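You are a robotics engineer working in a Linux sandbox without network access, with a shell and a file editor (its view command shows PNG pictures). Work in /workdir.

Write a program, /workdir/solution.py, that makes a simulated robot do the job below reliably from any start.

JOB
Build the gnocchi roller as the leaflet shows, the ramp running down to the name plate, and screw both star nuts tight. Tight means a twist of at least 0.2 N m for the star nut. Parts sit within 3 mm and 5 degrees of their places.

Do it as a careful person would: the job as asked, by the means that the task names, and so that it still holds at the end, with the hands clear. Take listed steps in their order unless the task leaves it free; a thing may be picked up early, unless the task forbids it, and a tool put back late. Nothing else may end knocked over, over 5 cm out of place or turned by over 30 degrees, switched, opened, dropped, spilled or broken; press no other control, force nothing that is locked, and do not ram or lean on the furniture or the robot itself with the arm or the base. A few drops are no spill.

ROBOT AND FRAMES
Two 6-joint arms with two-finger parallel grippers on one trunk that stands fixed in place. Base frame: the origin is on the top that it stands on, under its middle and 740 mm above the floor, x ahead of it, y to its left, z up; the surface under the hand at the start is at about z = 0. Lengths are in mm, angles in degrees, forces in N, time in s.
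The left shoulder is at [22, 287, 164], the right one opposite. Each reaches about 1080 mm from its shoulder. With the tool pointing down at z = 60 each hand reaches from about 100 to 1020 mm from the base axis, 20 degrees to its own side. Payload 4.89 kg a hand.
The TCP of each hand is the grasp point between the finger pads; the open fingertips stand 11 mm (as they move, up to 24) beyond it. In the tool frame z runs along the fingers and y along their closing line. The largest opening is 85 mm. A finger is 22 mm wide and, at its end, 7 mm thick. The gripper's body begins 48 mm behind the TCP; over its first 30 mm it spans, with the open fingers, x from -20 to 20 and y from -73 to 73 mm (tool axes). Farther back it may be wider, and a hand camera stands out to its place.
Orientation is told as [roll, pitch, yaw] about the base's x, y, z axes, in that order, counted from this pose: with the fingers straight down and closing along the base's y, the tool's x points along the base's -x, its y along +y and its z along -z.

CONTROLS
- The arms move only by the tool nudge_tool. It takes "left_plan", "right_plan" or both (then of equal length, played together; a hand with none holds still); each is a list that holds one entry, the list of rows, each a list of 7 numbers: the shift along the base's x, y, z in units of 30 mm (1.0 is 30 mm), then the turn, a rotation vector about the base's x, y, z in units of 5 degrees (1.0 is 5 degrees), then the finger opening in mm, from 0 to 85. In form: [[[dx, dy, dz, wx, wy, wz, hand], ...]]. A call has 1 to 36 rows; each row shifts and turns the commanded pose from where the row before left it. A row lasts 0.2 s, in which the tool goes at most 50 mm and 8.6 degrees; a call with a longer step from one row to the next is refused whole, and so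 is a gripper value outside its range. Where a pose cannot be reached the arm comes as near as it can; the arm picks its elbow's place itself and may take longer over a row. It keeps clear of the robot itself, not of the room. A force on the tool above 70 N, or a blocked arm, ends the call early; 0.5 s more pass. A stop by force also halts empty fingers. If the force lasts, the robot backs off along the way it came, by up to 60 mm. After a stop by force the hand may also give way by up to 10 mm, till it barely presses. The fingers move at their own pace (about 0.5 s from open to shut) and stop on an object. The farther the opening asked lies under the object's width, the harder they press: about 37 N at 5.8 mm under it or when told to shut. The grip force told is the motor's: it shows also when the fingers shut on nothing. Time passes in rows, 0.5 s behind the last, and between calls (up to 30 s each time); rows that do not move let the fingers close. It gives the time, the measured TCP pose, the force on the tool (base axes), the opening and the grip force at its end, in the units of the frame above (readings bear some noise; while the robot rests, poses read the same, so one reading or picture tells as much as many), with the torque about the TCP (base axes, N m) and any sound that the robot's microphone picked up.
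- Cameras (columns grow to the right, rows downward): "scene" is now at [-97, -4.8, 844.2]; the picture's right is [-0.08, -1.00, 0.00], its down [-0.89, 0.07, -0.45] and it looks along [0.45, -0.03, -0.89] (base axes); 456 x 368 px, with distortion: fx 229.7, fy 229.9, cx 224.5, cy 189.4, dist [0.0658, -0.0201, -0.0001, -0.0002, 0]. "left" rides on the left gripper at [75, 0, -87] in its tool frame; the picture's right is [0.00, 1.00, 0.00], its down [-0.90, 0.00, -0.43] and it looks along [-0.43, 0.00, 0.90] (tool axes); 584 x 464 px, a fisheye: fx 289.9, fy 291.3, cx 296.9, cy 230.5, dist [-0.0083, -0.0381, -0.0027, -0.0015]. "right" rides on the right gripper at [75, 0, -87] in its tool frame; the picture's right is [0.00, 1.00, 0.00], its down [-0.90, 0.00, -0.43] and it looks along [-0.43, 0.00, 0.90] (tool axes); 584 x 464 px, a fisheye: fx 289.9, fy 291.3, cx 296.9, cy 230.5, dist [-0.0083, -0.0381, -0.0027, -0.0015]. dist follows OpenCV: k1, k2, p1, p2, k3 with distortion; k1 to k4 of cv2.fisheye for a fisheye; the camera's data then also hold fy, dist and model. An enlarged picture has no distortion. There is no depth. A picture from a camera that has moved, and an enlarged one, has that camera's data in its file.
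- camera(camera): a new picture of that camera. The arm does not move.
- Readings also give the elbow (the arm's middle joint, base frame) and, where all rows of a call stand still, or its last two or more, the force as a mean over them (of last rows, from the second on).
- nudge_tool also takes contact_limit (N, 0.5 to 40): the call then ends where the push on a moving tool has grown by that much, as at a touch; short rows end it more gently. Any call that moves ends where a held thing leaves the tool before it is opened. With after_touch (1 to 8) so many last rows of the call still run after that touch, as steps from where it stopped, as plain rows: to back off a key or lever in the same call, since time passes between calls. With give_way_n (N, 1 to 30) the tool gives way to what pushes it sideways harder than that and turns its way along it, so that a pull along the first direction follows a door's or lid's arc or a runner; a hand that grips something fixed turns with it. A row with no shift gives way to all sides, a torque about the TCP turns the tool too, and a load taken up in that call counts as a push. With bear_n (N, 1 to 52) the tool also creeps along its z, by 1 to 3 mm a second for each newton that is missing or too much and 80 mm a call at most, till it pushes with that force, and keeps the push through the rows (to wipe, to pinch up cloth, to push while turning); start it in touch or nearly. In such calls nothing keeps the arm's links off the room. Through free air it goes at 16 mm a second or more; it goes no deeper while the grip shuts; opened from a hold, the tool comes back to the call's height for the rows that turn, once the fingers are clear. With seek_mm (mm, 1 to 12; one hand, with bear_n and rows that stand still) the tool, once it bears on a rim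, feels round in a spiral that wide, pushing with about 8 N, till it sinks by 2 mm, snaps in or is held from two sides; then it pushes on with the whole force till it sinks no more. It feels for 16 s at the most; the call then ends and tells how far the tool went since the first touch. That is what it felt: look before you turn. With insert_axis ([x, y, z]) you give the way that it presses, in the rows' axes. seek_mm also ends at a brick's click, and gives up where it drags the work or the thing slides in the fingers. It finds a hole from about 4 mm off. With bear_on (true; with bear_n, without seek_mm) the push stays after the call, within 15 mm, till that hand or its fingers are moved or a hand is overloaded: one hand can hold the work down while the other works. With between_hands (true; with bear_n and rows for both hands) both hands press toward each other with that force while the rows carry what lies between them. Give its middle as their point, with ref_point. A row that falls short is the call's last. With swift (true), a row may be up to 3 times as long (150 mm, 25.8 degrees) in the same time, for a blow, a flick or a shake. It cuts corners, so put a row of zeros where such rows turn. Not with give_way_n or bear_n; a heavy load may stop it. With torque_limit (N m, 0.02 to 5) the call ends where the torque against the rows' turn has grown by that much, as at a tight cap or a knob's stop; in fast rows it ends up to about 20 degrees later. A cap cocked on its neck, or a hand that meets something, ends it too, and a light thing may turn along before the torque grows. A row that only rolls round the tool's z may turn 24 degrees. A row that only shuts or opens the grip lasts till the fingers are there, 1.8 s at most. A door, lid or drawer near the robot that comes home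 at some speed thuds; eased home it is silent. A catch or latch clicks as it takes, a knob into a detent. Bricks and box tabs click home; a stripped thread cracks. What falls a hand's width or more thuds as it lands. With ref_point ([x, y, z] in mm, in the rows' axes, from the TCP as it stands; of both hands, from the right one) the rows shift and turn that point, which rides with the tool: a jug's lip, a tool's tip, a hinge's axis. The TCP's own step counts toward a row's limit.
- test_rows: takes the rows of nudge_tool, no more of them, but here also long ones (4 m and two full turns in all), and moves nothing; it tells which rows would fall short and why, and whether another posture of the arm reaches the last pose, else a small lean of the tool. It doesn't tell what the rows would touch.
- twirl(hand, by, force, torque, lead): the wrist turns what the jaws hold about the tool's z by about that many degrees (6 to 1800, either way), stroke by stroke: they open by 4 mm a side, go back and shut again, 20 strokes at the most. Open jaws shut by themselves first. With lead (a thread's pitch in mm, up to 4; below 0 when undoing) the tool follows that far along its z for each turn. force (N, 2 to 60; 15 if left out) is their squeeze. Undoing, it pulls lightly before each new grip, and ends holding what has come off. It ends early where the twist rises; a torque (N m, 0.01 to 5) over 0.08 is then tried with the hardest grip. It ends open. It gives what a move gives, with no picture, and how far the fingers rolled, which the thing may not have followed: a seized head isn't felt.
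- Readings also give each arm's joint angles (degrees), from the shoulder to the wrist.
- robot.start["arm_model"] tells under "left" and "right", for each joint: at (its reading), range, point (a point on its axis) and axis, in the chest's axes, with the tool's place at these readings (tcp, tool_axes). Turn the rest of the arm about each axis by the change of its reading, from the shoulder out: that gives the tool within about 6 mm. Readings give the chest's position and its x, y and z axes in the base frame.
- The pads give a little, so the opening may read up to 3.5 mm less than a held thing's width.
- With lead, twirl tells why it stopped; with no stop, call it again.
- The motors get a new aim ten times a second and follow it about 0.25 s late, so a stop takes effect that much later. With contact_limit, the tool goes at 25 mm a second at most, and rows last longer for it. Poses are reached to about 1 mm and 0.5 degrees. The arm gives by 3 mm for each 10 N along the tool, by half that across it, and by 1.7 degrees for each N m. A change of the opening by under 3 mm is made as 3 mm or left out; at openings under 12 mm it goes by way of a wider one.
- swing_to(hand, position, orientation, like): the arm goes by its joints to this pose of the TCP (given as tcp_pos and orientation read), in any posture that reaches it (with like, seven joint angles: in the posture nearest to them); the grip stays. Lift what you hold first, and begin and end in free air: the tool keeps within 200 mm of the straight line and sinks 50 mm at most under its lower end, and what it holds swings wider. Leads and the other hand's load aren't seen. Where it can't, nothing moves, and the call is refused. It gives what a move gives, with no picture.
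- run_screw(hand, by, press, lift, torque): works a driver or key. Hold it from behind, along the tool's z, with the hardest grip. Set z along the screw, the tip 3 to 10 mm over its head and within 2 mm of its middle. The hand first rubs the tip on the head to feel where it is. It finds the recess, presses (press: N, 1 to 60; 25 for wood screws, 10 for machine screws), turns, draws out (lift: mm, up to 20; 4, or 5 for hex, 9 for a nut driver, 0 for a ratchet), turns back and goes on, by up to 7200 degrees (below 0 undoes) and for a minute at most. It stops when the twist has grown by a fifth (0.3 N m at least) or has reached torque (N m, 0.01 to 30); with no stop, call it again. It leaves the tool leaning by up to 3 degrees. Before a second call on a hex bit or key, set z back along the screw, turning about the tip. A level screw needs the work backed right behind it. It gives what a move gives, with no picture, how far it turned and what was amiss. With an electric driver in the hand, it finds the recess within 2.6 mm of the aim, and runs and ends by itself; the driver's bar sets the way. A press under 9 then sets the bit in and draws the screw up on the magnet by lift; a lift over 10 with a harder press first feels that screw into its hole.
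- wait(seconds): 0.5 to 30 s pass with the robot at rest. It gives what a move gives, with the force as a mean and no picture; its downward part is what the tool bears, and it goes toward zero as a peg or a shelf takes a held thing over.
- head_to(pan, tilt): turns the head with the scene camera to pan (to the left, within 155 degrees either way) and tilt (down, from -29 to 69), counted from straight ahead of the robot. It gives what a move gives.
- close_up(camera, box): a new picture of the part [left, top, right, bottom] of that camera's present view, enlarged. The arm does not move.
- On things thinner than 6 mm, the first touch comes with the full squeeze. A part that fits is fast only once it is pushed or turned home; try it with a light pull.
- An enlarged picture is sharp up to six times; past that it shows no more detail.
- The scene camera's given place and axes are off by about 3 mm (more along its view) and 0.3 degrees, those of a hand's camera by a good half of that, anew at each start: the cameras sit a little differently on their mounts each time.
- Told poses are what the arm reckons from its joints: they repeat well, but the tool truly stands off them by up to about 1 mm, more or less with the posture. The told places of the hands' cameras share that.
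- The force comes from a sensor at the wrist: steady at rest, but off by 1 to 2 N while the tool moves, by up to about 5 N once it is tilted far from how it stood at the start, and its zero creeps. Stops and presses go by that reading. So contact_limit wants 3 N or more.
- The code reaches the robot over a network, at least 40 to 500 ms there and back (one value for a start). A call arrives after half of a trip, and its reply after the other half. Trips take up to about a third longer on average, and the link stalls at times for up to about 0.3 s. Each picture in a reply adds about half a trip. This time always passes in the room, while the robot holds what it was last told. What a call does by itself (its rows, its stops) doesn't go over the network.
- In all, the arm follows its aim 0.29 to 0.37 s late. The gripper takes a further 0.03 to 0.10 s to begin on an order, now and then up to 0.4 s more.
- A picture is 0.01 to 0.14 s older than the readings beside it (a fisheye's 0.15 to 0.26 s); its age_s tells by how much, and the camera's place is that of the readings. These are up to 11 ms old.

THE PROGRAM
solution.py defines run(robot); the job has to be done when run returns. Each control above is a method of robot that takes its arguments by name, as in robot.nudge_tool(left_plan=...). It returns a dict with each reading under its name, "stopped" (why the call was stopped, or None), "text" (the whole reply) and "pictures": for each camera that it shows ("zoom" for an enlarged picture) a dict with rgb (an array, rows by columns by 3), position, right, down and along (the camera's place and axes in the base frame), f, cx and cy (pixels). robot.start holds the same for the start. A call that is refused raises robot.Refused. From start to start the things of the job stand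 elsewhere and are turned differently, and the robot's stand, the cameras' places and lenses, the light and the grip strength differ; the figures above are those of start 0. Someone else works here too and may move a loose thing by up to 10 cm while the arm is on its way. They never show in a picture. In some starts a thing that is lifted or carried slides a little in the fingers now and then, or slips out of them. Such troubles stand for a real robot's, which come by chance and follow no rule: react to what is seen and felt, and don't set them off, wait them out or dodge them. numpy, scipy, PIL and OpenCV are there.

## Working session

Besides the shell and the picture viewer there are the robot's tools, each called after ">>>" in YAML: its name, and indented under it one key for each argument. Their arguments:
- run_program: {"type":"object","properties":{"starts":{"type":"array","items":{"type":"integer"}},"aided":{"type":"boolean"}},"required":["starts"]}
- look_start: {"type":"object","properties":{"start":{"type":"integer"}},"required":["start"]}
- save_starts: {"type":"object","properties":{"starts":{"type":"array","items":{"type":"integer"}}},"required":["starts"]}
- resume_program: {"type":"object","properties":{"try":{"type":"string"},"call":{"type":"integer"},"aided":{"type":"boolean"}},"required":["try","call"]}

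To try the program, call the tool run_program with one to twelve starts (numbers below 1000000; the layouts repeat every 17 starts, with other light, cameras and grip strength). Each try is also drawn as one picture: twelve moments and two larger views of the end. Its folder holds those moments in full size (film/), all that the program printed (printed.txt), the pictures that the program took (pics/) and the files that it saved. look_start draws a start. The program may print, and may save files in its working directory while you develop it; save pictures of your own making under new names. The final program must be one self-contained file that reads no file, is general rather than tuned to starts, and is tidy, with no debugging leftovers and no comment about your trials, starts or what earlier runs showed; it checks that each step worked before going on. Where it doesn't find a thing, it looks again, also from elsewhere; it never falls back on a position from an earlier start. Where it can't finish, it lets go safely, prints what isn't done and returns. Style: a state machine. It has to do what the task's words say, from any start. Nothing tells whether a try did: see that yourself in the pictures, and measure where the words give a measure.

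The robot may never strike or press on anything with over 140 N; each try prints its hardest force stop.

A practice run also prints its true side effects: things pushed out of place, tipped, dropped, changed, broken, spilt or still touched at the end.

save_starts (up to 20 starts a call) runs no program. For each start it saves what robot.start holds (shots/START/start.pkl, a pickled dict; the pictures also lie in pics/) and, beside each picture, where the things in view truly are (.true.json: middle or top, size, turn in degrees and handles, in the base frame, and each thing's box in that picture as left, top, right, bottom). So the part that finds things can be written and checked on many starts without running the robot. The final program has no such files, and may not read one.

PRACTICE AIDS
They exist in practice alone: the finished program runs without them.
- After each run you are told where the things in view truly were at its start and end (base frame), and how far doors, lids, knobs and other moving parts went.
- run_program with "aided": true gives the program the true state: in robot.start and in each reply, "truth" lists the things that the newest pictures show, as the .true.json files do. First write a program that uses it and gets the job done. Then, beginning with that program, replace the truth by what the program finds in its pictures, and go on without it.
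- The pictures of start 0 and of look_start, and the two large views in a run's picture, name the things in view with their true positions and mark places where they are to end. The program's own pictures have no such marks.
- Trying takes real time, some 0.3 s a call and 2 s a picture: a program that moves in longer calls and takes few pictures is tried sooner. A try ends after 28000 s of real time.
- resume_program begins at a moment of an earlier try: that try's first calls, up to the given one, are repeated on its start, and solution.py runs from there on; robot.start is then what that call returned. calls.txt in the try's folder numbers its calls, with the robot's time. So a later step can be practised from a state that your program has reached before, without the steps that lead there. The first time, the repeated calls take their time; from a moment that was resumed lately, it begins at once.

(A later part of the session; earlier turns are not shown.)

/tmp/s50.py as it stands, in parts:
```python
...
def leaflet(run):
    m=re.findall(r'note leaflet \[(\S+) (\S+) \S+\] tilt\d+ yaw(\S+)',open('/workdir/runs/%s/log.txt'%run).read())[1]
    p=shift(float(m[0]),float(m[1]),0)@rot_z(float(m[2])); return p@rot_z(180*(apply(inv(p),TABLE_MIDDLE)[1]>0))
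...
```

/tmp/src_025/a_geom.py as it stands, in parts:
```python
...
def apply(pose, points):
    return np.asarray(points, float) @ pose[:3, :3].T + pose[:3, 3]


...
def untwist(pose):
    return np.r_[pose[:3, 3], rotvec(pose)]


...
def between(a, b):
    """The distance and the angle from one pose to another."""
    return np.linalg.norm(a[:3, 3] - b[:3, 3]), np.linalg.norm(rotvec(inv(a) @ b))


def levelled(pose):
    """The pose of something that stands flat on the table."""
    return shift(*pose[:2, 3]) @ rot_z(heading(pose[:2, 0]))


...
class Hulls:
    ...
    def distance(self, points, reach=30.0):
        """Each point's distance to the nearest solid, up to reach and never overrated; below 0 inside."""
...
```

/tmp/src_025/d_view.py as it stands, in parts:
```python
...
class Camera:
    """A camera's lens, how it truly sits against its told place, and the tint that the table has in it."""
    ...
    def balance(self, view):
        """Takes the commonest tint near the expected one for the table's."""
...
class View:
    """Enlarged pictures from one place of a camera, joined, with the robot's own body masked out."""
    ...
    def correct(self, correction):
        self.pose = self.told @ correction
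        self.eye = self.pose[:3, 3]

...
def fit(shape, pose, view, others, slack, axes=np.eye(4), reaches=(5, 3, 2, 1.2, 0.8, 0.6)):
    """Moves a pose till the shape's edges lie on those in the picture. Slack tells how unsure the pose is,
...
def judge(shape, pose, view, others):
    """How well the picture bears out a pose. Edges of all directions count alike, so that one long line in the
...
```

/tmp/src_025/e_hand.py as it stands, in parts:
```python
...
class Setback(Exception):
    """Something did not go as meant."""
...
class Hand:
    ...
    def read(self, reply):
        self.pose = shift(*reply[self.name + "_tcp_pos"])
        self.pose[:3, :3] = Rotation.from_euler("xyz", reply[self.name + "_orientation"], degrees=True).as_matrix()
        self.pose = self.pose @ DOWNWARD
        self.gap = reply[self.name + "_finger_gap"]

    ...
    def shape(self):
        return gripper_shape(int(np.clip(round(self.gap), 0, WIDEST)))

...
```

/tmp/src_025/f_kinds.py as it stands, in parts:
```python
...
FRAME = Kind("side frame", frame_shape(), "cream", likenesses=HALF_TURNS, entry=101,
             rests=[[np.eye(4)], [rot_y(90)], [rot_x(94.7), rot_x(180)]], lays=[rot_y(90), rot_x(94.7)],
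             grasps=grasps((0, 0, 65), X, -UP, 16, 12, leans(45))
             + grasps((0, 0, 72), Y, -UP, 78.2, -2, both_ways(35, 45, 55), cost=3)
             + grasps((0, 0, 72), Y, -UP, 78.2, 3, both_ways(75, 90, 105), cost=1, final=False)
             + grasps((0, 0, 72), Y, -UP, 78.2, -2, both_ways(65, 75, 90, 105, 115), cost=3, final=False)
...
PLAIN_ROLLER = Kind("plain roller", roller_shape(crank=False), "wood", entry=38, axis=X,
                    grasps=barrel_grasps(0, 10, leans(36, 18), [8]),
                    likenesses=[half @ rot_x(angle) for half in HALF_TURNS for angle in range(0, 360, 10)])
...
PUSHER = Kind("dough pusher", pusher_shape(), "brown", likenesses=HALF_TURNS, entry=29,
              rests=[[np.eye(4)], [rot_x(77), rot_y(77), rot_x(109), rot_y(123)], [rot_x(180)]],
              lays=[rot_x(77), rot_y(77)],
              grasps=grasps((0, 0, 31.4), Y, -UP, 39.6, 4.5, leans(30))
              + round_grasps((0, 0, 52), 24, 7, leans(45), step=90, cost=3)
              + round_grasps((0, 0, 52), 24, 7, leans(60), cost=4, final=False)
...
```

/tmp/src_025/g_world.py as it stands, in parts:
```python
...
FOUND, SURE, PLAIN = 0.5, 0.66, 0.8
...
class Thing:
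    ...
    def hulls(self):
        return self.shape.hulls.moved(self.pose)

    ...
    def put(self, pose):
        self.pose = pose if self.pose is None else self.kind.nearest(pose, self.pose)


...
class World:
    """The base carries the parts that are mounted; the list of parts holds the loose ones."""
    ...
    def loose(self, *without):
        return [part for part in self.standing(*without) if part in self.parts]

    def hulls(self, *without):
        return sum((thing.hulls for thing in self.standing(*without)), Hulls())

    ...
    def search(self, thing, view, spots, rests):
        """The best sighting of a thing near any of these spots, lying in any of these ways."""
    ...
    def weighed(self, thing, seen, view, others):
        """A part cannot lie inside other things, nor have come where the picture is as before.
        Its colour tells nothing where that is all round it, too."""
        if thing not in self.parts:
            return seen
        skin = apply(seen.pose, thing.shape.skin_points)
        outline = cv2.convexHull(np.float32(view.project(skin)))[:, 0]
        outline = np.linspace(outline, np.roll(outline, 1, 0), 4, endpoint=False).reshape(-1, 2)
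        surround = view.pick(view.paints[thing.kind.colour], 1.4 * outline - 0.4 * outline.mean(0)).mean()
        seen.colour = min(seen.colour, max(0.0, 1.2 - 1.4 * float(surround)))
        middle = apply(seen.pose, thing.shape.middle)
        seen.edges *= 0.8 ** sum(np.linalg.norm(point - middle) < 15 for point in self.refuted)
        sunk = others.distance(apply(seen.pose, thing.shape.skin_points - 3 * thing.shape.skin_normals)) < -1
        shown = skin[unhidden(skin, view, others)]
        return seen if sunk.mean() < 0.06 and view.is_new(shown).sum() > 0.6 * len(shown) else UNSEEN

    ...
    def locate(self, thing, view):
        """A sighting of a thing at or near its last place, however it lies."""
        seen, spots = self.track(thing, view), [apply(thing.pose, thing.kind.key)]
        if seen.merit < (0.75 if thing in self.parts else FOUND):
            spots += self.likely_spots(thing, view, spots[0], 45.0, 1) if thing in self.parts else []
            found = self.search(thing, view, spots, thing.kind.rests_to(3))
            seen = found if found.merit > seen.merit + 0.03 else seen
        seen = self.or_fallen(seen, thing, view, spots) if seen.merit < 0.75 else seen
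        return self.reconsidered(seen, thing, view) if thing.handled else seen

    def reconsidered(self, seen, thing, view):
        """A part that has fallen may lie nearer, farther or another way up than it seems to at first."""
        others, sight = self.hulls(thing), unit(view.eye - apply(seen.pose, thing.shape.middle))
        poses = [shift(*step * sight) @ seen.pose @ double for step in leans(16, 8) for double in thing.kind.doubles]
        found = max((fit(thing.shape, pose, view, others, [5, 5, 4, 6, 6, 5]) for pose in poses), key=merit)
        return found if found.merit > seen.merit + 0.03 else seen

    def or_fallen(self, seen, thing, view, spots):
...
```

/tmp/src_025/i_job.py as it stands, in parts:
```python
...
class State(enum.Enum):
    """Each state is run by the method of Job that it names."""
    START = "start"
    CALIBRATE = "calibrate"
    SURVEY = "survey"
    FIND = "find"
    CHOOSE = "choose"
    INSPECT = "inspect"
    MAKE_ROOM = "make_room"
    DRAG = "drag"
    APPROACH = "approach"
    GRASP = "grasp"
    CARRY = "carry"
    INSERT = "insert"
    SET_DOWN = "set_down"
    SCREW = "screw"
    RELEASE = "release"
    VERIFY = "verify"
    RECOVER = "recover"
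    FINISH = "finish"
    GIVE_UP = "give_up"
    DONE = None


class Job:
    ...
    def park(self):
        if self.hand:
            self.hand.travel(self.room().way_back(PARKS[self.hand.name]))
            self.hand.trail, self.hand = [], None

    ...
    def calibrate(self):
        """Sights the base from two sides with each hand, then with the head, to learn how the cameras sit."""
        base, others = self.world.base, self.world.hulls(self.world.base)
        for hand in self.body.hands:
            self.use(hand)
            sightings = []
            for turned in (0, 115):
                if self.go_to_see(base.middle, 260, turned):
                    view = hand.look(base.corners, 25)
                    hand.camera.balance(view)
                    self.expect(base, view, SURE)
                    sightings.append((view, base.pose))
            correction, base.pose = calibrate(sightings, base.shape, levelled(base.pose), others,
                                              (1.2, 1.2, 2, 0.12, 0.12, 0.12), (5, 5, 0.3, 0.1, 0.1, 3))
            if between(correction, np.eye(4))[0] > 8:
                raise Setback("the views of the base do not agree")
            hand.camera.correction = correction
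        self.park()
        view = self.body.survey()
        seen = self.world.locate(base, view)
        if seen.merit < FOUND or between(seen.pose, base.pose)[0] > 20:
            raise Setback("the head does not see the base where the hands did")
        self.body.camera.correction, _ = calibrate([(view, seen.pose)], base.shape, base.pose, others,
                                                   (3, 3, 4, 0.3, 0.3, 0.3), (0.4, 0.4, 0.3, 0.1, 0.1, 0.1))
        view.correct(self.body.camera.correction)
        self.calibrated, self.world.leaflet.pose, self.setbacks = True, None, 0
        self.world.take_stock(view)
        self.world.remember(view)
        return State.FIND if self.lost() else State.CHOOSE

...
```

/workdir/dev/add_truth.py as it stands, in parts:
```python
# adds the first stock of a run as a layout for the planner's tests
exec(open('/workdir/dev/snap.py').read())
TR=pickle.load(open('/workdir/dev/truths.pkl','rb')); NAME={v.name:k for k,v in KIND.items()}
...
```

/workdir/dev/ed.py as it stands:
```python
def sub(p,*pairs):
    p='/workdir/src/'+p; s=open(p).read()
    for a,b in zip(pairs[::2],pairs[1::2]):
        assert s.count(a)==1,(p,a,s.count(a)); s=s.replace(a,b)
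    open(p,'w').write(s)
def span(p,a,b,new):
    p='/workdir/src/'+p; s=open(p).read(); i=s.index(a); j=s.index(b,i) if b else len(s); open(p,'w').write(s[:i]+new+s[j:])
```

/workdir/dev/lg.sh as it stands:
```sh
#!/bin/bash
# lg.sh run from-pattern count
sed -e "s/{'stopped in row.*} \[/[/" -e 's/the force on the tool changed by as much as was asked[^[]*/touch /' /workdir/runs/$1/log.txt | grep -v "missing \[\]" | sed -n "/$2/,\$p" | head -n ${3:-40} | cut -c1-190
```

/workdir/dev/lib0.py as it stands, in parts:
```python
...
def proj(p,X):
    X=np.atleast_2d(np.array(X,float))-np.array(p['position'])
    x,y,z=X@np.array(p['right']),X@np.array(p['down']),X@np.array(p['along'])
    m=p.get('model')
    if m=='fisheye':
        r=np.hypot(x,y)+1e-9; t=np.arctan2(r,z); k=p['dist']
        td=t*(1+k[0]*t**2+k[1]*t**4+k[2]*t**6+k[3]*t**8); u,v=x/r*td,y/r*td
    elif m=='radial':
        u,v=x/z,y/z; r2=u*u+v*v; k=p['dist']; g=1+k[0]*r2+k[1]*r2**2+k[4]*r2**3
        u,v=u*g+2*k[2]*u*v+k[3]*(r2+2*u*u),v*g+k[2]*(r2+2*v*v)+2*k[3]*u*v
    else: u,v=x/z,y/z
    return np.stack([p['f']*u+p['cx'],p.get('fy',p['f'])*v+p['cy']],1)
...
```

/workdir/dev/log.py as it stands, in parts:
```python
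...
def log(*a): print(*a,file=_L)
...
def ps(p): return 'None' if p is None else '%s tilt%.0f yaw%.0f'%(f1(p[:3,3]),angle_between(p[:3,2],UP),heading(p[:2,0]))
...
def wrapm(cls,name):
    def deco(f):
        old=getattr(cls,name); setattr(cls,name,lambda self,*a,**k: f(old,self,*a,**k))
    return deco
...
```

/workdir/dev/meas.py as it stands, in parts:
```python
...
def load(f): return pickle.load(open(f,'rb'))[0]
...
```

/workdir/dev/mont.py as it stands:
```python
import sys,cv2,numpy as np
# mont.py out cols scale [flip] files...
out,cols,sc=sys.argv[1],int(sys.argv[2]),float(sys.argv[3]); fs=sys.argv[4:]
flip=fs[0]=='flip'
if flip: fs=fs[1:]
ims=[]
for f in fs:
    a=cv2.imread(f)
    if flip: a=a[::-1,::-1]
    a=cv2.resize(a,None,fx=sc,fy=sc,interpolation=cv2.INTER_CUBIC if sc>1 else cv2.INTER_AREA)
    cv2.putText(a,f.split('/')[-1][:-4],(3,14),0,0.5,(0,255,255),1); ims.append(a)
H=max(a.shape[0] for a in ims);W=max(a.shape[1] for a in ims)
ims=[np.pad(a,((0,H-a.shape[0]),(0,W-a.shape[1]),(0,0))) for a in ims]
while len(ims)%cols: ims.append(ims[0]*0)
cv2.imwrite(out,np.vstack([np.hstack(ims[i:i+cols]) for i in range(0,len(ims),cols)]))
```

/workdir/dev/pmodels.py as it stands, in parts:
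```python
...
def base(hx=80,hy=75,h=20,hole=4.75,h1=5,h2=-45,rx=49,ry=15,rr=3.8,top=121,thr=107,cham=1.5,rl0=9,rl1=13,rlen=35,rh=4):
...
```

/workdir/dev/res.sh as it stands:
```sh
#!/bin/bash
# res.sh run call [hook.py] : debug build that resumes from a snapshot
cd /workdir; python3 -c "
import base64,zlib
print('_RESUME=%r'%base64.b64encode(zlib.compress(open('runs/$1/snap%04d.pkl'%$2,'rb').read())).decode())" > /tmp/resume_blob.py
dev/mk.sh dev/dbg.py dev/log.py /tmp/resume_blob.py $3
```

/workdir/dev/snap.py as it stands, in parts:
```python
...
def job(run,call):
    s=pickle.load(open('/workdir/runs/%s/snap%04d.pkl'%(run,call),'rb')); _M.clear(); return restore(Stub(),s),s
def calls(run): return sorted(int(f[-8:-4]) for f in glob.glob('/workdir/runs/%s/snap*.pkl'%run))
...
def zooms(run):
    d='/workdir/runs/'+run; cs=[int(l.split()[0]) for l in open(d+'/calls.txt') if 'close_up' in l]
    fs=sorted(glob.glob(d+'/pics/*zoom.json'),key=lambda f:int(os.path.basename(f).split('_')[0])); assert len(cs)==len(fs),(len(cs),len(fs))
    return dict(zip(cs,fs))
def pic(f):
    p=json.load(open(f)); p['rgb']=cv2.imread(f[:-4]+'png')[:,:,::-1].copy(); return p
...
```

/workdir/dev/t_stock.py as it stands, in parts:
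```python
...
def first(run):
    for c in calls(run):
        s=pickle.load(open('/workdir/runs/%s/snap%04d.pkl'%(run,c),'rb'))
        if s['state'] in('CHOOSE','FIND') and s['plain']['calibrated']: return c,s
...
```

```bash
cd /workdir && export OMP_NUM_THREADS=1 OPENBLAS_NUM_THREADS=1 && cat dev/snap.py && python3 - <<'EOF'
exec(open('/workdir/dev/ed.py').read())
sub('g_world.py',
"return self.reconsidered(seen, thing, view) if thing.handled else seen",
"return self.reconsidered(seen, thing, view) if thing.handled or thing is self.base else seen",
'"""A part that has fallen may lie nearer, farther or another way up than it seems to at first."""',
'"""A thing may lie nearer, farther or another way up than it seems to at first."""')
sub('i_job.py',"if between(correction, np.eye(4))[0] > 8:","if between(correction, np.eye(4))[0] > 12:")
EOF
cat > dev/t_cal.py <<'EOF'
exec(open('/workdir/dev/snap.py').read())
f1=lambda v:'['+' '.join('%.1f'%x for x in np.ravel(v))+']'
for d in sorted(glob.glob('/workdir/runs/%s'%sys.argv[1])):
    run=d.split('/')[-1]; Z=zooms(run); cs=sorted(Z)[9:13]
    c0=[c for c in calls(run) if pickle.load(open(d+'/snap%04d.pkl'%c,'rb'))['state']=='CALIBRATE'][0]
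    s=pickle.load(open(d+'/snap%04d.pkl'%c0,'rb'))
    for k in (0,2):
      for dz in eval(sys.argv[2]):
        w=World(); w.base.pose=s['things'][0][1]; w.leaflet.pose=s['things'][1][1]
        cam=Camera.__new__(Camera); cam.correction=np.eye(4); cam.table_tint=np.array([0.18,0.33]); S=[]; ms=[]
        for c in cs[k:k+2]:
            p=pic(Z[c]); p['position']=np.array(p['position'])+dz*np.array(p['along']); v=View([p],cam); cam.balance(v); seen=w.locate(w.base,v); w.base.put(seen.pose); S.append((v,w.base.pose)); ms.append(round(seen.merit,2))
        corr,pose=calibrate(S,w.base.shape,levelled(w.base.pose),w.hulls(w.base),(1.2, 1.2, 2, 0.12, 0.12, 0.12), (5, 5, 0.3, 0.1, 0.1, 3))
        after=[]
        for v,_ in S: v.correct(corr); after.append(judge(w.base.shape,pose,v,w.hulls(w.base)).merit)
        print(run,'lr'[k//2],dz,f1(np.array(ms)*100),f1(untwist(corr)*[1,1,1,10,10,10]+[0,0,dz,0,0,0]),f1(pose[:3,3]),f1(np.array(after)*100))
EOF
python3 dev/t_cal.py '025*' '(0,-5,5)'
```

```text
exec(open('/workdir/dev/common.py').read())
_src=open('/workdir/dev/log.py').read()
exec(_src[_src.index('_C=[0]'):_src.index('def run(robot)')])
def f1(v): return '['+' '.join('%.1f'%x for x in np.ravel(v))+']'
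def ps(p): return 'None' if p is None else '%s tilt%.0f yaw%.0f'%(f1(p[:3,3]),angle_between(p[:3,2],UP),heading(p[:2,0]))
class Stub:
    class Refused(Exception): pass
    def test_rows(s,**k): return {'text':'ok'}
def job(run,call):
    s=pickle.load(open('/workdir/runs/%s/snap%04d.pkl'%(run,call),'rb')); _M.clear(); return restore(Stub(),s),s
def calls(run): return sorted(int(f[-8:-4]) for f in glob.glob('/workdir/runs/%s/snap*.pkl'%run))
def link_gaps(j,hand,pose):
    out=[]
    for k,(a,b,r) in enumerate(hand.arm.posture(pose[None])[2]):
        c=a[0]+np.linspace(0,1,40)[:,None]*(b-a)[0]
        for t in j.world.standing():
            P=apply(t.pose,t.shape.points); d=cKDTree(P).query(c); i=d[0].argmin(); out.append((round(d[0][i]-r,1),k,t.kind.name,'%.2f'%(i/39),f1(P[d[1][i]])))
    return sorted(out)
def zooms(run):
    d='/workdir/runs/'+run; cs=[int(l.split()[0]) for l in open(d+'/calls.txt') if 'close_up' in l]
    fs=sorted(glob.glob(d+'/pics/*zoom.json'),key=lambda f:int(os.path.basename(f).split('_')[0])); assert len(cs)==len(fs),(len(cs),len(fs))
    return dict(zip(cs,fs))
def pic(f):
    p=json.load(open(f)); p['rgb']=cv2.imread(f[:-4]+'png')[:,:,::-1].copy(); return p
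def hand_view(j,files,hand=None):
    h=hand or j.hand; v=View([pic(f) for f in files],h.camera); h.pose=v.told@inv(h.mount)
    v.mask([apply(h.pose,x.corners) for x in h.shape.in_view.solids],1.5); return v
def holds(run,kinds=None):
    """(job, view, call) for each picture taken of a held part"""
    Z=zooms(run); C=calls(run)
    for a,b in zip(C,C[1:]):
        s=pickle.load(open('/workdir/runs/%s/snap%04d.pkl'%(run,a),'rb'))
        if s['state'] in('INSERT','SET_DOWN'):
            j,s=job(run,a)
            if kinds and j.part.kind not in kinds: continue
            for c in Z:
                if a<c<=b and not(c-1 in Z): yield j,hand_view(j,[Z[c]]),c
def show(ims,cols=3,name='a',size=500):
    ims=[cv2.resize(i,(size,size)) for i in ims]; ims+=[ims[0]*0]*(-len(ims)%cols)
    cv2.imwrite('/workdir/view/%s.png'%name,np.vstack([np.hstack(ims[i:i+cols]) for i in range(0,len(ims),cols)]))
025_start52 l 0 [91.0 89.0] [0.9 -0.5 -2.1 0.1 0.5 0.1] [429.5 20.2 -0.0] [90.8 88.3]
025_start52 l -5 [91.0 88.0] [0.9 -0.4 -2.6 -0.0 0.5 0.1] [429.5 20.2 0.1] [91.0 87.9]
025_start52 l 5 [91.0 89.0] [0.9 -0.5 -1.8 0.3 0.5 0.1] [429.5 20.2 -0.1] [90.0 88.0]
025_start52 r 0 [93.0 92.0] [-2.1 -0.9 1.8 0.3 -1.0 -0.3] [429.3 19.6 0.1] [92.5 91.5]
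025_start52 r -5 [93.0 92.0] [-2.1 -0.9 1.5 0.2 -1.0 -0.3] [429.3 19.6 0.2] [92.4 90.7]
025_start52 r 5 [93.0 92.0] [-2.1 -1.0 2.2 0.5 -1.0 -0.3] [429.3 19.6 -0.0] [92.2 92.0]
025_start53 l 0 [90.0 90.0] [0.6 1.3 -2.5 -0.7 0.4 0.1] [364.3 44.6 -0.1] [90.2 89.5]
025_start53 l -5 [91.0 91.0] [0.6 1.4 -3.0 -0.9 0.4 0.1] [364.3 44.6 0.0] [90.6 90.4]
025_start53 l 5 [90.0 91.0] [0.6 1.3 -2.2 -0.6 0.4 0.1] [364.3 44.6 -0.2] [89.4 88.8]
025_start53 r 0 [88.0 91.0] [0.2 0.3 -3.8 -0.3 0.2 0.1] [365.0 44.6 -0.1] [89.5 90.0]
025_start53 r -5 [90.0 92.0] [0.2 0.4 -4.2 -0.4 0.2 0.1] [364.9 44.5 0.0] [89.8 91.1]
025_start53 r 5 [89.0 92.0] [0.2 0.3 -3.4 -0.1 0.2 0.1] [365.0 44.6 -0.2] [89.2 88.7]
025_start54 l 0 [92.0 91.0] [0.6 2.3 -4.2 -1.1 0.5 0.2] [433.3 52.5 -0.1] [91.1 90.1]
025_start54 l -5 [92.0 91.0] [0.6 2.4 -4.6 -1.2 0.5 0.2] [433.3 52.5 -0.1] [91.6 90.8]
025_start54 l 5 [92.0 91.0] [0.6 2.3 -3.8 -0.9 0.5 0.2] [433.3 52.5 -0.2] [89.5 88.7]
025_start54 r 0 [91.0 89.0] [0.6 0.4 -2.1 -0.1 0.4 0.1] [433.9 52.4 -0.1] [90.9 88.1]
025_start54 r -5 [91.0 90.0] [0.6 0.5 -2.8 -0.3 0.4 0.1] [433.8 52.6 0.0] [90.7 89.4]
025_start54 r 5 [91.0 91.0] [0.6 0.4 -1.9 0.0 0.4 0.1] [433.9 52.5 -0.2] [90.5 87.7]
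025_start55 l 0 [93.0 92.0] [1.6 -0.1 0.8 0.2 0.8 0.2] [451.2 34.9 0.0] [92.8 92.0]
025_start55 l -5 [91.0 93.0] [1.6 -0.1 0.4 0.0 0.8 0.2] [451.2 34.9 0.1] [91.8 91.5]
025_start55 l 5 [93.0 91.0] [1.6 -0.2 1.2 0.3 0.8 0.2] [451.2 34.9 -0.1] [92.6 91.6]
025_start55 r 0 [92.0 91.0] [-1.3 0.4 0.3 -0.3 -0.3 -0.0] [451.4 34.9 -0.0] [91.2 90.2]
025_start55 r -5 [90.0 91.0] [-1.3 0.5 -0.2 -0.5 -0.3 -0.0] [451.3 34.9 0.1] [90.0 90.2]
025_start55 r 5 [89.0 90.0] [-1.3 0.3 0.7 -0.1 -0.3 -0.0] [451.3 34.9 -0.1] [90.6 88.7]
025_start56 l 0 [91.0 90.0] [0.5 0.4 -2.5 -0.3 0.4 0.2] [430.0 20.8 -0.1] [91.1 88.0]
025_start56 l -5 [91.0 90.0] [0.5 0.5 -3.1 -0.5 0.5 0.2] [430.1 20.9 0.0] [91.2 88.8]
025_start56 l 5 [91.0 91.0] [0.5 0.4 -2.3 -0.2 0.5 0.2] [430.1 20.8 -0.2] [90.8 87.6]
025_start56 r 0 [91.0 89.0] [0.1 0.3 -2.2 0.1 -0.1 -0.1] [430.3 20.4 -0.1] [90.7 89.3]
025_start56 r -5 [92.0 89.0] [0.1 0.4 -2.6 -0.1 -0.1 -0.1] [430.3 20.4 0.0] [91.0 89.3]
025_start56 r 5 [92.0 90.0] [0.1 0.3 -1.8 0.3 -0.1 -0.1] [430.3 20.4 -0.1] [89.9 88.8]
025_start57 l 0 [90.0 87.0] [0.9 1.7 0.1 -1.1 0.6 0.2] [429.8 20.0 -0.0] [89.2 85.7]
025_start57 l -5 [89.0 87.0] [0.9 1.7 -0.3 -1.4 0.7 0.2] [429.8 20.0 0.0] [89.3 86.0]
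025_start57 l 5 [90.0 87.0] [0.9 1.7 0.5 -1.0 0.7 0.2] [429.8 20.0 -0.1] [88.5 85.4]
025_start57 r 0 [94.0 93.0] [-1.8 -0.0 -0.3 0.0 -0.8 -0.2] [430.2 20.4 -0.0] [94.0 92.1]
025_start57 r -5 [94.0 92.0] [-1.8 0.0 -0.7 -0.1 -0.8 -0.2] [430.2 20.4 0.1] [93.8 91.7]
025_start57 r 5 [91.0 91.0] [-1.8 -0.1 0.1 0.1 -0.7 -0.2] [430.2 20.4 -0.1] [92.5 90.9]
025_start58 l 0 [92.0 90.0] [0.1 1.0 -1.3 -0.4 -0.0 -0.0] [432.3 30.2 -0.1] [91.5 90.0]
025_start58 l -5 [91.0 90.0] [0.1 1.1 -1.8 -0.6 -0.0 -0.0] [432.3 30.2 0.0] [91.0 90.4]
025_start58 l 5 [92.0 91.0] [0.1 1.0 -1.0 -0.3 0.0 -0.0] [432.3 30.2 -0.1] [91.2 89.1]
025_start58 r 0 [91.0 91.0] [2.0 -1.0 0.8 0.7 1.1 0.3] [432.0 30.0 0.0] [91.0 91.7]
025_start58 r -5 [91.0 92.0] [2.0 -1.0 0.4 0.5 1.1 0.3] [432.0 30.0 0.1] [90.5 91.3]
025_start58 r 5 [91.0 92.0] [2.0 -1.1 1.2 0.8 1.1 0.3] [432.0 30.0 -0.0] [90.6 91.9]
025_start59 l 0 [92.0 89.0] [1.0 0.6 -3.6 0.0 0.4 0.1] [429.9 19.9 -0.1] [91.1 90.6]
025_start59 l -5 [92.0 91.0] [1.0 0.7 -4.1 -0.2 0.5 0.1] [430.0 19.9 -0.0] [91.6 91.2]
025_start59 l 5 [92.0 91.0] [0.9 0.6 -3.3 0.2 0.5 0.1] [430.0 19.9 -0.2] [90.1 90.3]
025_start59 r 0 [93.0 92.0] [-0.4 -0.7 -0.2 0.2 -0.1 0.0] [430.4 19.5 0.0] [92.2 91.3]
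025_start59 r -5 [90.0 90.0] [-0.4 -0.6 -0.8 0.0 -0.1 0.0] [430.4 19.6 0.1] [90.9 91.0]
025_start59 r 5 [93.0 91.0] [-0.4 -0.8 0.2 0.3 -0.1 0.0] [430.4 19.5 -0.1] [91.9 90.6]
```

```bash
cd /workdir && grep -H "note.*moved" runs/01[4-9]*/log.txt runs/025*/log.txt | cut -c6-130 | sed 's/\/log.txt://' | awk '{k=$1; c[k]++; if (c[k]<=3) print}'; grep -H "see d" runs/01[4-9]*/log.txt runs/025*/log.txt | python3 -c "
import sys,re
for l in sys.stdin:
    v=[float(x) for x in re.search(r'\[(.*?)\]',l)[1].split()]
    if (v[0]**2+v[1]**2)**.5>14: print(l[5:140].strip())" | head -30
```

```text
014_start21   note side frame board [448.9 -250.9 1.0] tilt0 yaw90 m0.67 moved 11
014_start24   note star nut [457.2 -286.9 22.9] tilt79 yaw-53 m0.65 moved 102
014_start25   note dough pusher [869.9 -509.2 22.7] tilt83 yaw172 m0.52 moved 761
014_start25   note dough pusher [874.0 -512.0 20.7] tilt79 yaw-29 m0.56 moved 8
014_start30   note star nut [580.5 -85.4 15.0] tilt0 yaw26 m0.71 moved 26
014_start34   note leaflet [159.6 -238.8 1.7] tilt0 yaw133 m0.75 moved 16
014_start34   note star nut [527.2 -81.4 27.7] tilt91 yaw90 m0.68 moved 509
014_start35   note star nut [522.7 -157.8 22.2] tilt80 yaw-162 m0.65 moved 226
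014_start35   note star nut [530.6 -171.0 14.6] tilt0 yaw47 m0.77 moved 109
014_start44   note plain roller [197.8 80.3 35.1] tilt0 yaw48 m0.77 moved 12
015_start42   note dough pusher [573.3 145.9 13.7] tilt74 yaw175 m0.70 moved 270
015_start48   note side frame board [448.9 -249.7 0.6] tilt0 yaw90 m0.71 moved 11
015_start48   note leaflet [169.7 7.6 -1.2] tilt0 yaw87 m0.69 moved 22
015_start51   note leaflet [168.0 -235.4 -0.1] tilt1 yaw-48 m0.48 moved 20
015_start51   note leaflet [168.1 -235.4 -0.2] tilt1 yaw-48 m0.48 moved 20
015_start51   note leaflet [177.1 -236.8 -2.6] tilt1 yaw132 m0.68 moved 479
015_start61   note side frame [453.7 -174.7 16.3] tilt0 yaw136 m0.72 moved 94
015_start61   note plain roller [167.9 110.8 33.2] tilt0 yaw44 m0.80 moved 124
019_start36   note star nut [524.6 290.9 22.4] tilt76 yaw68 m0.78 moved 101
019_start39   note hopper [524.6 -186.1 19.3] tilt0 yaw85 m0.91 moved 101
019_start40   note ramp [392.4 -180.8 14.5] tilt0 yaw-90 m0.93 moved 101
019_start40   note side frame [397.1 -165.4 15.0] tilt0 yaw89 m0.90 moved 94
019_start40   note side frame [324.3 99.9 29.0] tilt93 yaw33 m0.66 moved 233
019_start45   note star nut [429.9 343.1 23.3] tilt79 yaw127 m0.71 moved 120
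019_start45   note star nut [594.2 379.7 24.0] tilt78 yaw-59 m0.71 moved 138
019_start45   note dough pusher [568.1 0.3 13.6] tilt77 yaw4 m0.79 moved 241
019_start49   note dough pusher [459.1 253.5 15.0] tilt0 yaw156 m0.72 moved 27
019_start50   note star nut [563.1 -209.5 27.0] tilt90 yaw6 m0.65 moved 512
019_start50   note side frame [380.4 -325.3 16.4] tilt0 yaw90 m0.74 moved 580
019_start50   note leaflet [189.6 25.3 0.3] tilt0 yaw89 m0.71 moved 13
019_start68   note leaflet [159.7 -245.4 -0.7] tilt0 yaw134 m0.67 moved 9
019_start78   note hopper [654.8 -150.1 15.2] tilt0 yaw121 m0.87 moved 82
025_start54   note star nut [496.4 -111.3 10.7] tilt91 yaw-81 m0.75 moved 23
025_start54   note star nut [587.9 -79.7 6.2] tilt79 yaw-73 m0.79 moved 101
025_start55   note side frame board [450.3 -250.5 0.6] tilt0 yaw90 m0.75 moved 11
025_start58   note side frame board [449.5 -250.0 0.4] tilt0 yaw90 m0.70 moved 12
014_start25/log.txt:   see d045 star nut d [-11.1 10.5 5.5 11.6 -5.8 2.7] m0.80 e0.88 c0.62 s1.00
014_start25/log.txt:   see d055 hopper d [2.4 55.6 0.8 -0.7 0.5 4.2] m0.83 e0.81 c0.88 s1.00
014_start32/log.txt:   see d062 star nut d [-1.3 -16.7 1.7 -7.5 -2.2 -27.9] m0.59 e0.55 c0.68 s1.00
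015_start46/log.txt:   see d072 star nut d [14.8 -3.6 -22.6 -4.2 -106.8 15.9] m0.84 e0.85 c0.83 s1.00
019_start50/log.txt:   see d028 side frame d [-25.7 11.1 45.4 1.9 95.3 0.9] m0.67 e0.62 c0.79 s1.00
019_start50/log.txt:   see d029 side frame d [75.9 6.4 39.4 0.7 84.0 3.0] m0.71 e0.70 c0.76 s1.00
025_start56/log.txt:   see d087 dough pusher d [35.0 46.6 0.7 0.2 -0.4 1.5] m0.84 e0.84 c0.86 s0.70
025_start58/log.txt:   see d092 dough pusher d [18.1 80.4 -0.1 -1.2 -1.4 -16.8] m0.85 e0.93 c0.68 s0.40
```

```bash
cd /workdir && rm -f view/a.png; python3 dev/mont.py view/a.png 3 0.8 runs/025_start54/d10[789]* runs/025_start54/d11[12]* runs/025_start54/d063*
```

```text
(no output)
```

View /workdir/view/a.png

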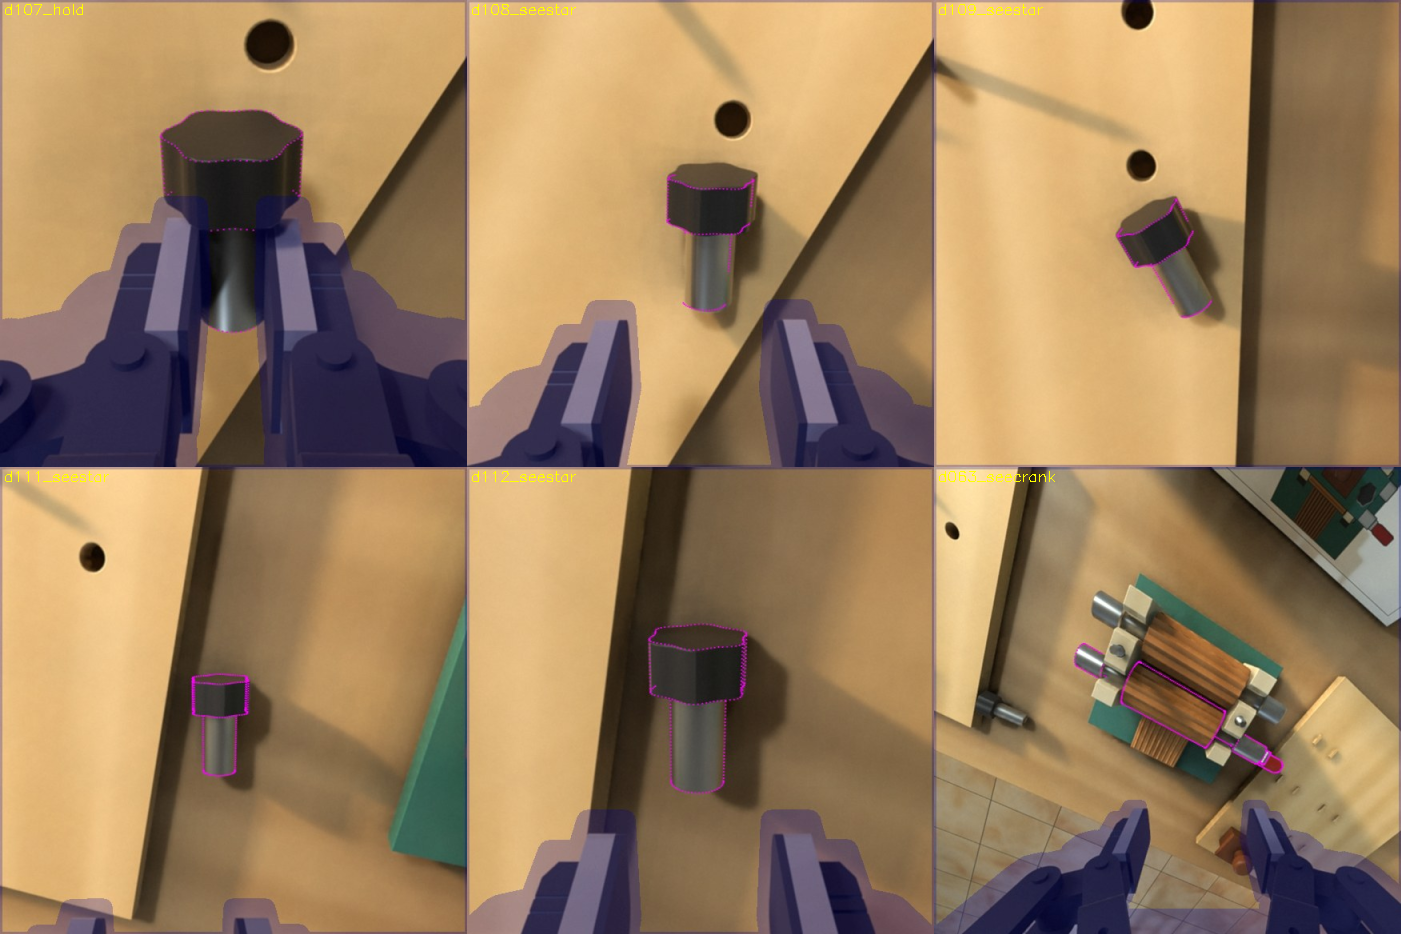

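```bash
cd /workdir && export OMP_NUM_THREADS=1 OPENBLAS_NUM_THREADS=1 && python3 - <<'EOF'
exec(open('/workdir/dev/ed.py').read())
sub('g_world.py',
"""        found = max((fit(thing.shape, pose, view, others, [5, 5, 4, 6, 6, 5]) for pose in poses), key=merit)
        return found if found.merit > seen.merit + 0.03 else seen
""",
"""        fits = [fit(thing.shape, pose, view, others, [5, 5, 4, 6, 6, 5]) for pose in poses]
        better = [found for found in fits if found.merit > seen.merit + 0.03 and found.seen > seen.seen - 0.08]
        return max(better, key=merit, default=seen)
""",
"""        sunk = others.distance(apply(seen.pose, thing.shape.skin_points - 3 * thing.shape.skin_normals)) < -1
""",
"""        flesh = apply(seen.pose, thing.shape.skin_points - 3 * thing.shape.skin_normals)
        sunk = np.minimum(others.distance(flesh), flesh[:, 2] + 3) < -1
""")
sub('i_job.py',
"""            if between(correction, np.eye(4))[0] > 12:
                raise Setback("the views of the base do not agree")
""",
"""            for view, _ in sightings:
                view.correct(correction)
                if between(correction, np.eye(4))[0] > 12 or judge(base.shape, base.pose, view, others).merit < SURE:
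                    raise Setback("the views of the base do not agree")
""")
EOF
cat > /tmp/hook_drag.py <<'EOF'
_Q=[FRAME,FRAME,PLAIN_ROLLER,PUSHER]
def _HOOK(j):
    def choose(j):
        if not _Q: return State.DONE
        k=_Q.pop(0); j.park(); j.part=next(p for p in j.world.loose() if p.kind is k); log('  FORCE DRAG',k.name,ps(j.part.pose)); return State.DRAG
    Job.choose=choose; Job.inspect=choose
    return State.CHOOSE
@wrapm(Room,'drag')
def _(old,r,places):
    d=old(r,places)
    if d: log('   drag',r.hand.name,'c%.1f'%d.cost,ps(d.pose),f1(d.way))
    return d
@wrapm(Hand,'follow')
def _(old,h,poses,**k):
    p=h.pose; r=old(h,poses,**k)
    if 'bear_n' in k: log('   bear',r,f1((h.pose-p)[:3,3]))
    return r
EOF
dev/res.sh 022_start40 265 /tmp/hook_drag.py
```

```text
2622 solution.py
```

>>> resume_program:
  try: "022_start40"
  call: 265

```text
start 40: the program ran to its end; ended at 705 s after 64 calls; force stops 0; side effects: none; picture: runs/026_start40/film.png
truly, at the start (base frame, mm): gnocchi roller base middle [430.0, 20.0, 61.0], turned 90.0 degrees; ridged ramp middle [390.0, -180.0, 28.0], turned -90.0 degrees; side frame middle [380.0, -325.0, 59.0], turned 90.0 degrees; side frame middle [380.0, -255.0, 59.0], turned 90.0 degrees; plain roller middle [392.0, 230.0, 34.0], turned -179.0 degrees; crank roller middle [426.0, 323.0, 30.0], turned -179.0 degrees; hopper middle [545.0, -310.0, 33.0], turned -103.0 degrees; dough pusher middle [518.0, 165.0, 30.0], turned -67.0 degrees; star nut middle [544.0, -151.0, 29.0], turned 170.0 degrees; star nut middle [537.0, 253.0, 29.0], turned -68.0 degrees; roller board middle [432.0, 301.0, 10.0], turned 91.0 degrees; side frame board middle [450.0, -250.0, 19.0], turned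 90.0 degrees; gnocchi roller leaflet middle [175.0, 15.0, 133.0], turned 91.0 degrees
truly, at the end (base frame, mm): gnocchi roller base middle [430.0, 20.0, 61.0], turned 90.0 degrees; ridged ramp middle [450.0, 20.0, 32.0], turned 90.0 degrees; side frame middle [436.0, -252.0, 24.0], turned 54.0 degrees; side frame middle [415.0, -30.0, 63.0], turned 90.0 degrees; plain roller middle [389.0, 230.0, 34.0], turned -180.0 degrees; crank roller middle [426.0, 323.0, 30.0], turned -179.0 degrees; hopper middle [545.0, -310.0, 33.0], turned -103.0 degrees; dough pusher middle [540.0, 165.0, 30.0], turned -67.0 degrees; star nut middle [543.0, -155.0, 29.0], turned -105.0 degrees; star nut middle [537.0, 253.0, 29.0], turned -68.0 degrees
```

```bash
cd /workdir && dev/lg.sh 026_start40 "." 80 | cut -c1-200
```

```text
  FORCE DRAG side frame [452.0 -327.8 24.5] tilt90 yaw121
DRAG t=0 cpu=1 wall=22:11:02 call~265 second side frame
   drag left c-1.0 [425.2 -285.2 61.7] tilt180 yaw135 [-17.4 98.5 0.0]
   drag right c-0.8 [436.0 -283.3 61.7] tilt180 yaw-135 [-17.4 98.5 0.0]
    ! nudge_tool row 20 (left hand): touch  [424.6 -284.9 56.4] F [-0.1 -0.1 0.9] T [0.01, -0.02, 0.01] gap 0.0
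    feel short by [-0.6 0.3 9.7]
   bear the arm fell short [-18.1 99.1 -15.4]
SURVEY t=570 cpu=3 wall=22:11:34 call~271 second side frame
   note side frame [463.8 -301.5 24.1] tilt90 yaw-74 m0.86 moved 91
  FORCE DRAG side frame [463.8 -301.5 24.1] tilt90 yaw106
DRAG t=575 cpu=12 wall=22:11:55 call~281 second side frame
   drag left c-1.8 [439.2 -261.1 60.9] tilt180 yaw135 [-30.0 52.0 0.0]
   drag right c-1.6 [439.2 -261.1 60.9] tilt180 yaw-135 [-30.0 52.0 0.0]
    ! nudge_tool row 21 (left hand): touch  [439.7 -262.2 56.5] F [0.2 -0.1 2.2] T [0.01, -0.01, 0.01] gap 0.0
    feel short by [0.5 -1.1 10.6]
   bear None [-29.4 50.4 -0.5]
SURVEY t=614 cpu=19 wall=22:12:39 call~287 second side frame
   note side frame [473.8 -277.5 23.3] tilt90 yaw-90 m0.79 moved 61
  FORCE DRAG plain roller [392.4 230.0 33.3] tilt0 yaw0
DRAG t=620 cpu=27 wall=22:12:59 call~297 second side frame
   drag left c-0.8 [391.2 235.1 79.5] tilt180 yaw180 [-10.4 -59.1 0.0]
   drag right c-0.8 [407.7 227.3 79.9] tilt180 yaw-135 [-10.4 -59.1 0.0]
    ! nudge_tool row 19 (right hand): touch  [407.1 226.9 75.1] F [0.6 0.4 2.3] T [-0.07, 0.07, 0.0] gap 0.0
    feel short by [-0.6 -0.4 10.2]
   bear the arm fell short [-10.4 -58.5 -20.9]
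SURVEY t=659 cpu=34 wall=22:13:41 call~303 second side frame
   note plain roller [389.3 229.9 32.2] tilt0 yaw0 m0.80 moved 60
  FORCE DRAG dough pusher [518.2 164.6 0.1] tilt0 yaw113
DRAG t=664 cpu=38 wall=22:13:57 call~313 second side frame
   drag left c-1.7 [510.7 159.1 89.5] tilt180 yaw180 [30.0 0.0 0.0]
   drag right c-1.7 [510.7 159.1 89.5] tilt180 yaw-135 [30.0 0.0 0.0]
    ! nudge_tool row 20 (left hand): touch  [510.9 158.9 84.3] F [0.5 0.8 2.1] T [-0.09, 0.05, -0.01] gap 0.0
    feel short by [0.2 -0.2 9.8]
   bear None [30.4 0.2 0.6]
SURVEY t=696 cpu=44 wall=22:14:30 call~319 second side frame
   note dough pusher [539.9 163.7 0.2] tilt0 yaw113 m0.81 moved 9
```

```bash
cd /workdir && export OMP_NUM_THREADS=1 OPENBLAS_NUM_THREADS=1 && grep -l DRAG /tmp/*.txt; grep -h -E "DRAG|FAIL" /tmp/f*.txt /tmp/a.txt /tmp/b.txt | cut -c1-200 | head -40; wc -l /tmp/f*.txt
```

```text
/tmp/w0.txt
/tmp/w1.txt
FAIL 0 _start7 hopper rest 1 on 0 [ 426. -104.   28.] tilt108 yaw1 *LAY7 15s
FAIL 9 start16 star n rest 4 on 16 [498. 251.  58.] tilt180 yaw-50 MOV14 MOV12 MOV12 MOV12 MOV12 106s
FAIL 21 start13 star n rest 1 on 0 [451. -72.   7.] tilt79 yaw152 23s
FAIL 28 _start4 star n rest 1 on 0 [453. 174.   7.] tilt79 yaw-45 24s
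FAIL 29 _start9 ramp rest 4 on 0 [410. -56.  27.] tilt90 yaw116 1s
FAIL 43 _start2 hopper rest 1 on 16 [ 170. -100.   44.] tilt108 yaw-39 LAY25 LAY23 LAY23 LAY23 LAY23 8s
FAIL 45 _start8 hopper rest 2 on 16 [ 409. -276.   50.] tilt180 yaw63 LAY18 LAY19 LAY19 LAY19 LAY19 7s
FAIL 71 _start9 side f rest 1 on 16 [ 513. -112.   24.] tilt90 yaw-98 LAY26 LAY25 LAY25 LAY25 LAY25 6s
FAIL 113 start13 ramp rest 5 on 0 [ 464. -101.   23.] tilt163 yaw145 1s
FAIL 146 _start8 star n rest 2 on 0 [350. 180.   8.] tilt79 yaw47 20s
FAIL 149 start13 ramp rest 5 on 0 [507. -72.  23.] tilt163 yaw133 1s
FAIL 150 _start2 ramp rest 4 on 0 [ 349. -105.   27.] tilt90 yaw11 STA13 STA17 STA17 STA17 STA17 4s
FAIL 157 _start0 side f rest 3 on 16 [ 524. -191.  101.] tilt180 yaw10 LAY19 LAY14 LAY14 LAY14 LAY14 6s
FAIL 173 _start7 ramp rest 5 on 0 [424. -98.  23.] tilt163 yaw-100 2s
FAIL 180 start11 hopper rest 1 on 0 [ 626. -168.   28.] tilt108 yaw-71 *STA6 6s
FAIL 28 _start4 star n rest 1 on 0 [453. 174.   7.] tilt79 yaw-45 24s
FAIL 146 _start8 star n rest 2 on 0 [350. 180.   8.] tilt79 yaw47 22s
FAIL 180 start11 hopper rest 1 on 0 [ 626. -168.   28.] tilt108 yaw-71 *STA6 16s
FAIL 45 _start8 hopper rest 2 on 16 [ 409. -276.   50.] tilt180 yaw63 LAY18 LAY16 LAY16 LAY16 LAY16 13s
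FAIL 150 _start2 ramp rest 4 on 0 [ 349. -105.   27.] tilt90 yaw11 STA13 STA17 STA17 STA17 STA17 7s
FAIL 157 _start0 side f rest 3 on 16 [ 524. -191.  101.] tilt180 yaw10 LAY19 LAY14 LAY14 LAY14 LAY14 12s
FAIL 173 _start7 ramp rest 5 on 0 [424. -98.  23.] tilt163 yaw-100 MOV46 MOV45 MOV45 MOV45 MOV45 15s
FAIL 198 start16 star n rest 4 on 16 [451. 352.  58.] tilt180 yaw165 MOV31 LAY21 LAY7 LAY7 LAY7 78s
FAIL 1 _start2 crank  rest 1 on 16 [510. 215.  34.] tilt78 yaw143 ST6 ST5 ST5 ST5 ST5 20s
FAIL 6 start16 crank  rest 1 on 16 [425. 289.  34.] tilt78 yaw-8 ST5 ST5 ST5 ST5 ST5 29s
FAIL 9 start16 star n rest 4 on 16 [498. 251.  58.] tilt180 yaw-50 2s
FAIL 13 _start8 star n rest 4 on 0 [419. 150.  42.] tilt180 yaw-139 2s
FAIL 24 start15 side f rest 3 on 16 [ 394. -187.  101.] tilt180 yaw158 SH10 SH6 SH6 SH6 SH6 4s
FAIL 26 _start7 crank  rest 1 on 16 [546. 295.  34.] tilt78 yaw123 ST3 ST3 ST3 ST3 ST3 37s
FAIL 27 _start0 star n rest 4 on 0 [ 442. -100.   42.] tilt180 yaw-50 3s
FAIL 28 _start4 star n rest 1 on 0 [453. 174.   7.] tilt79 yaw-45 6s
FAIL 29 _start9 ramp rest 4 on 0 [410. -56.  27.] tilt90 yaw116 1s
FAIL 32 _start8 side f rest 1 on 16 [ 471. -186.   24.] tilt90 yaw-49 *ST7 *ST6 *ST6 *ST6 *ST6 4s
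FAIL 43 _start2 hopper rest 1 on 16 [ 170. -100.   44.] tilt108 yaw-39 SH9 SH6 SH6 SH6 SH6 3s
FAIL 45 _start8 hopper rest 2 on 16 [ 409. -276.   50.] tilt180 yaw63 SH7 SH5 SH5 SH5 SH5 4s
FAIL 54 start13 side f rest 1 on 17 [ 603. -230.   25.] tilt90 yaw-120 *SH7 3s
FAIL 57 _start0 star n rest 4 on 0 [499. -62.  42.] tilt180 yaw-99 3s
FAIL 60 start10 side f rest 1 on 0 [ 448. -153.    8.] tilt90 yaw155 1s
FAIL 63 start16 hopper rest 2 on 16 [ 477. -196.   50.] tilt180 yaw132 SH7 SH5 SH5 SH5 SH5 4s
FAIL 65 start10 ramp rest 4 on 0 [462. 100.  27.] tilt90 yaw-55 ST9 ST9 ST9 ST9 ST9 5s
   82 /tmp/f0.txt
   98 /tmp/f1.txt
   12 /tmp/fa.txt
  200 /tmp/fall0.txt
   26 /tmp/fb.txt
    7 /tmp/find.txt
  425 total
```

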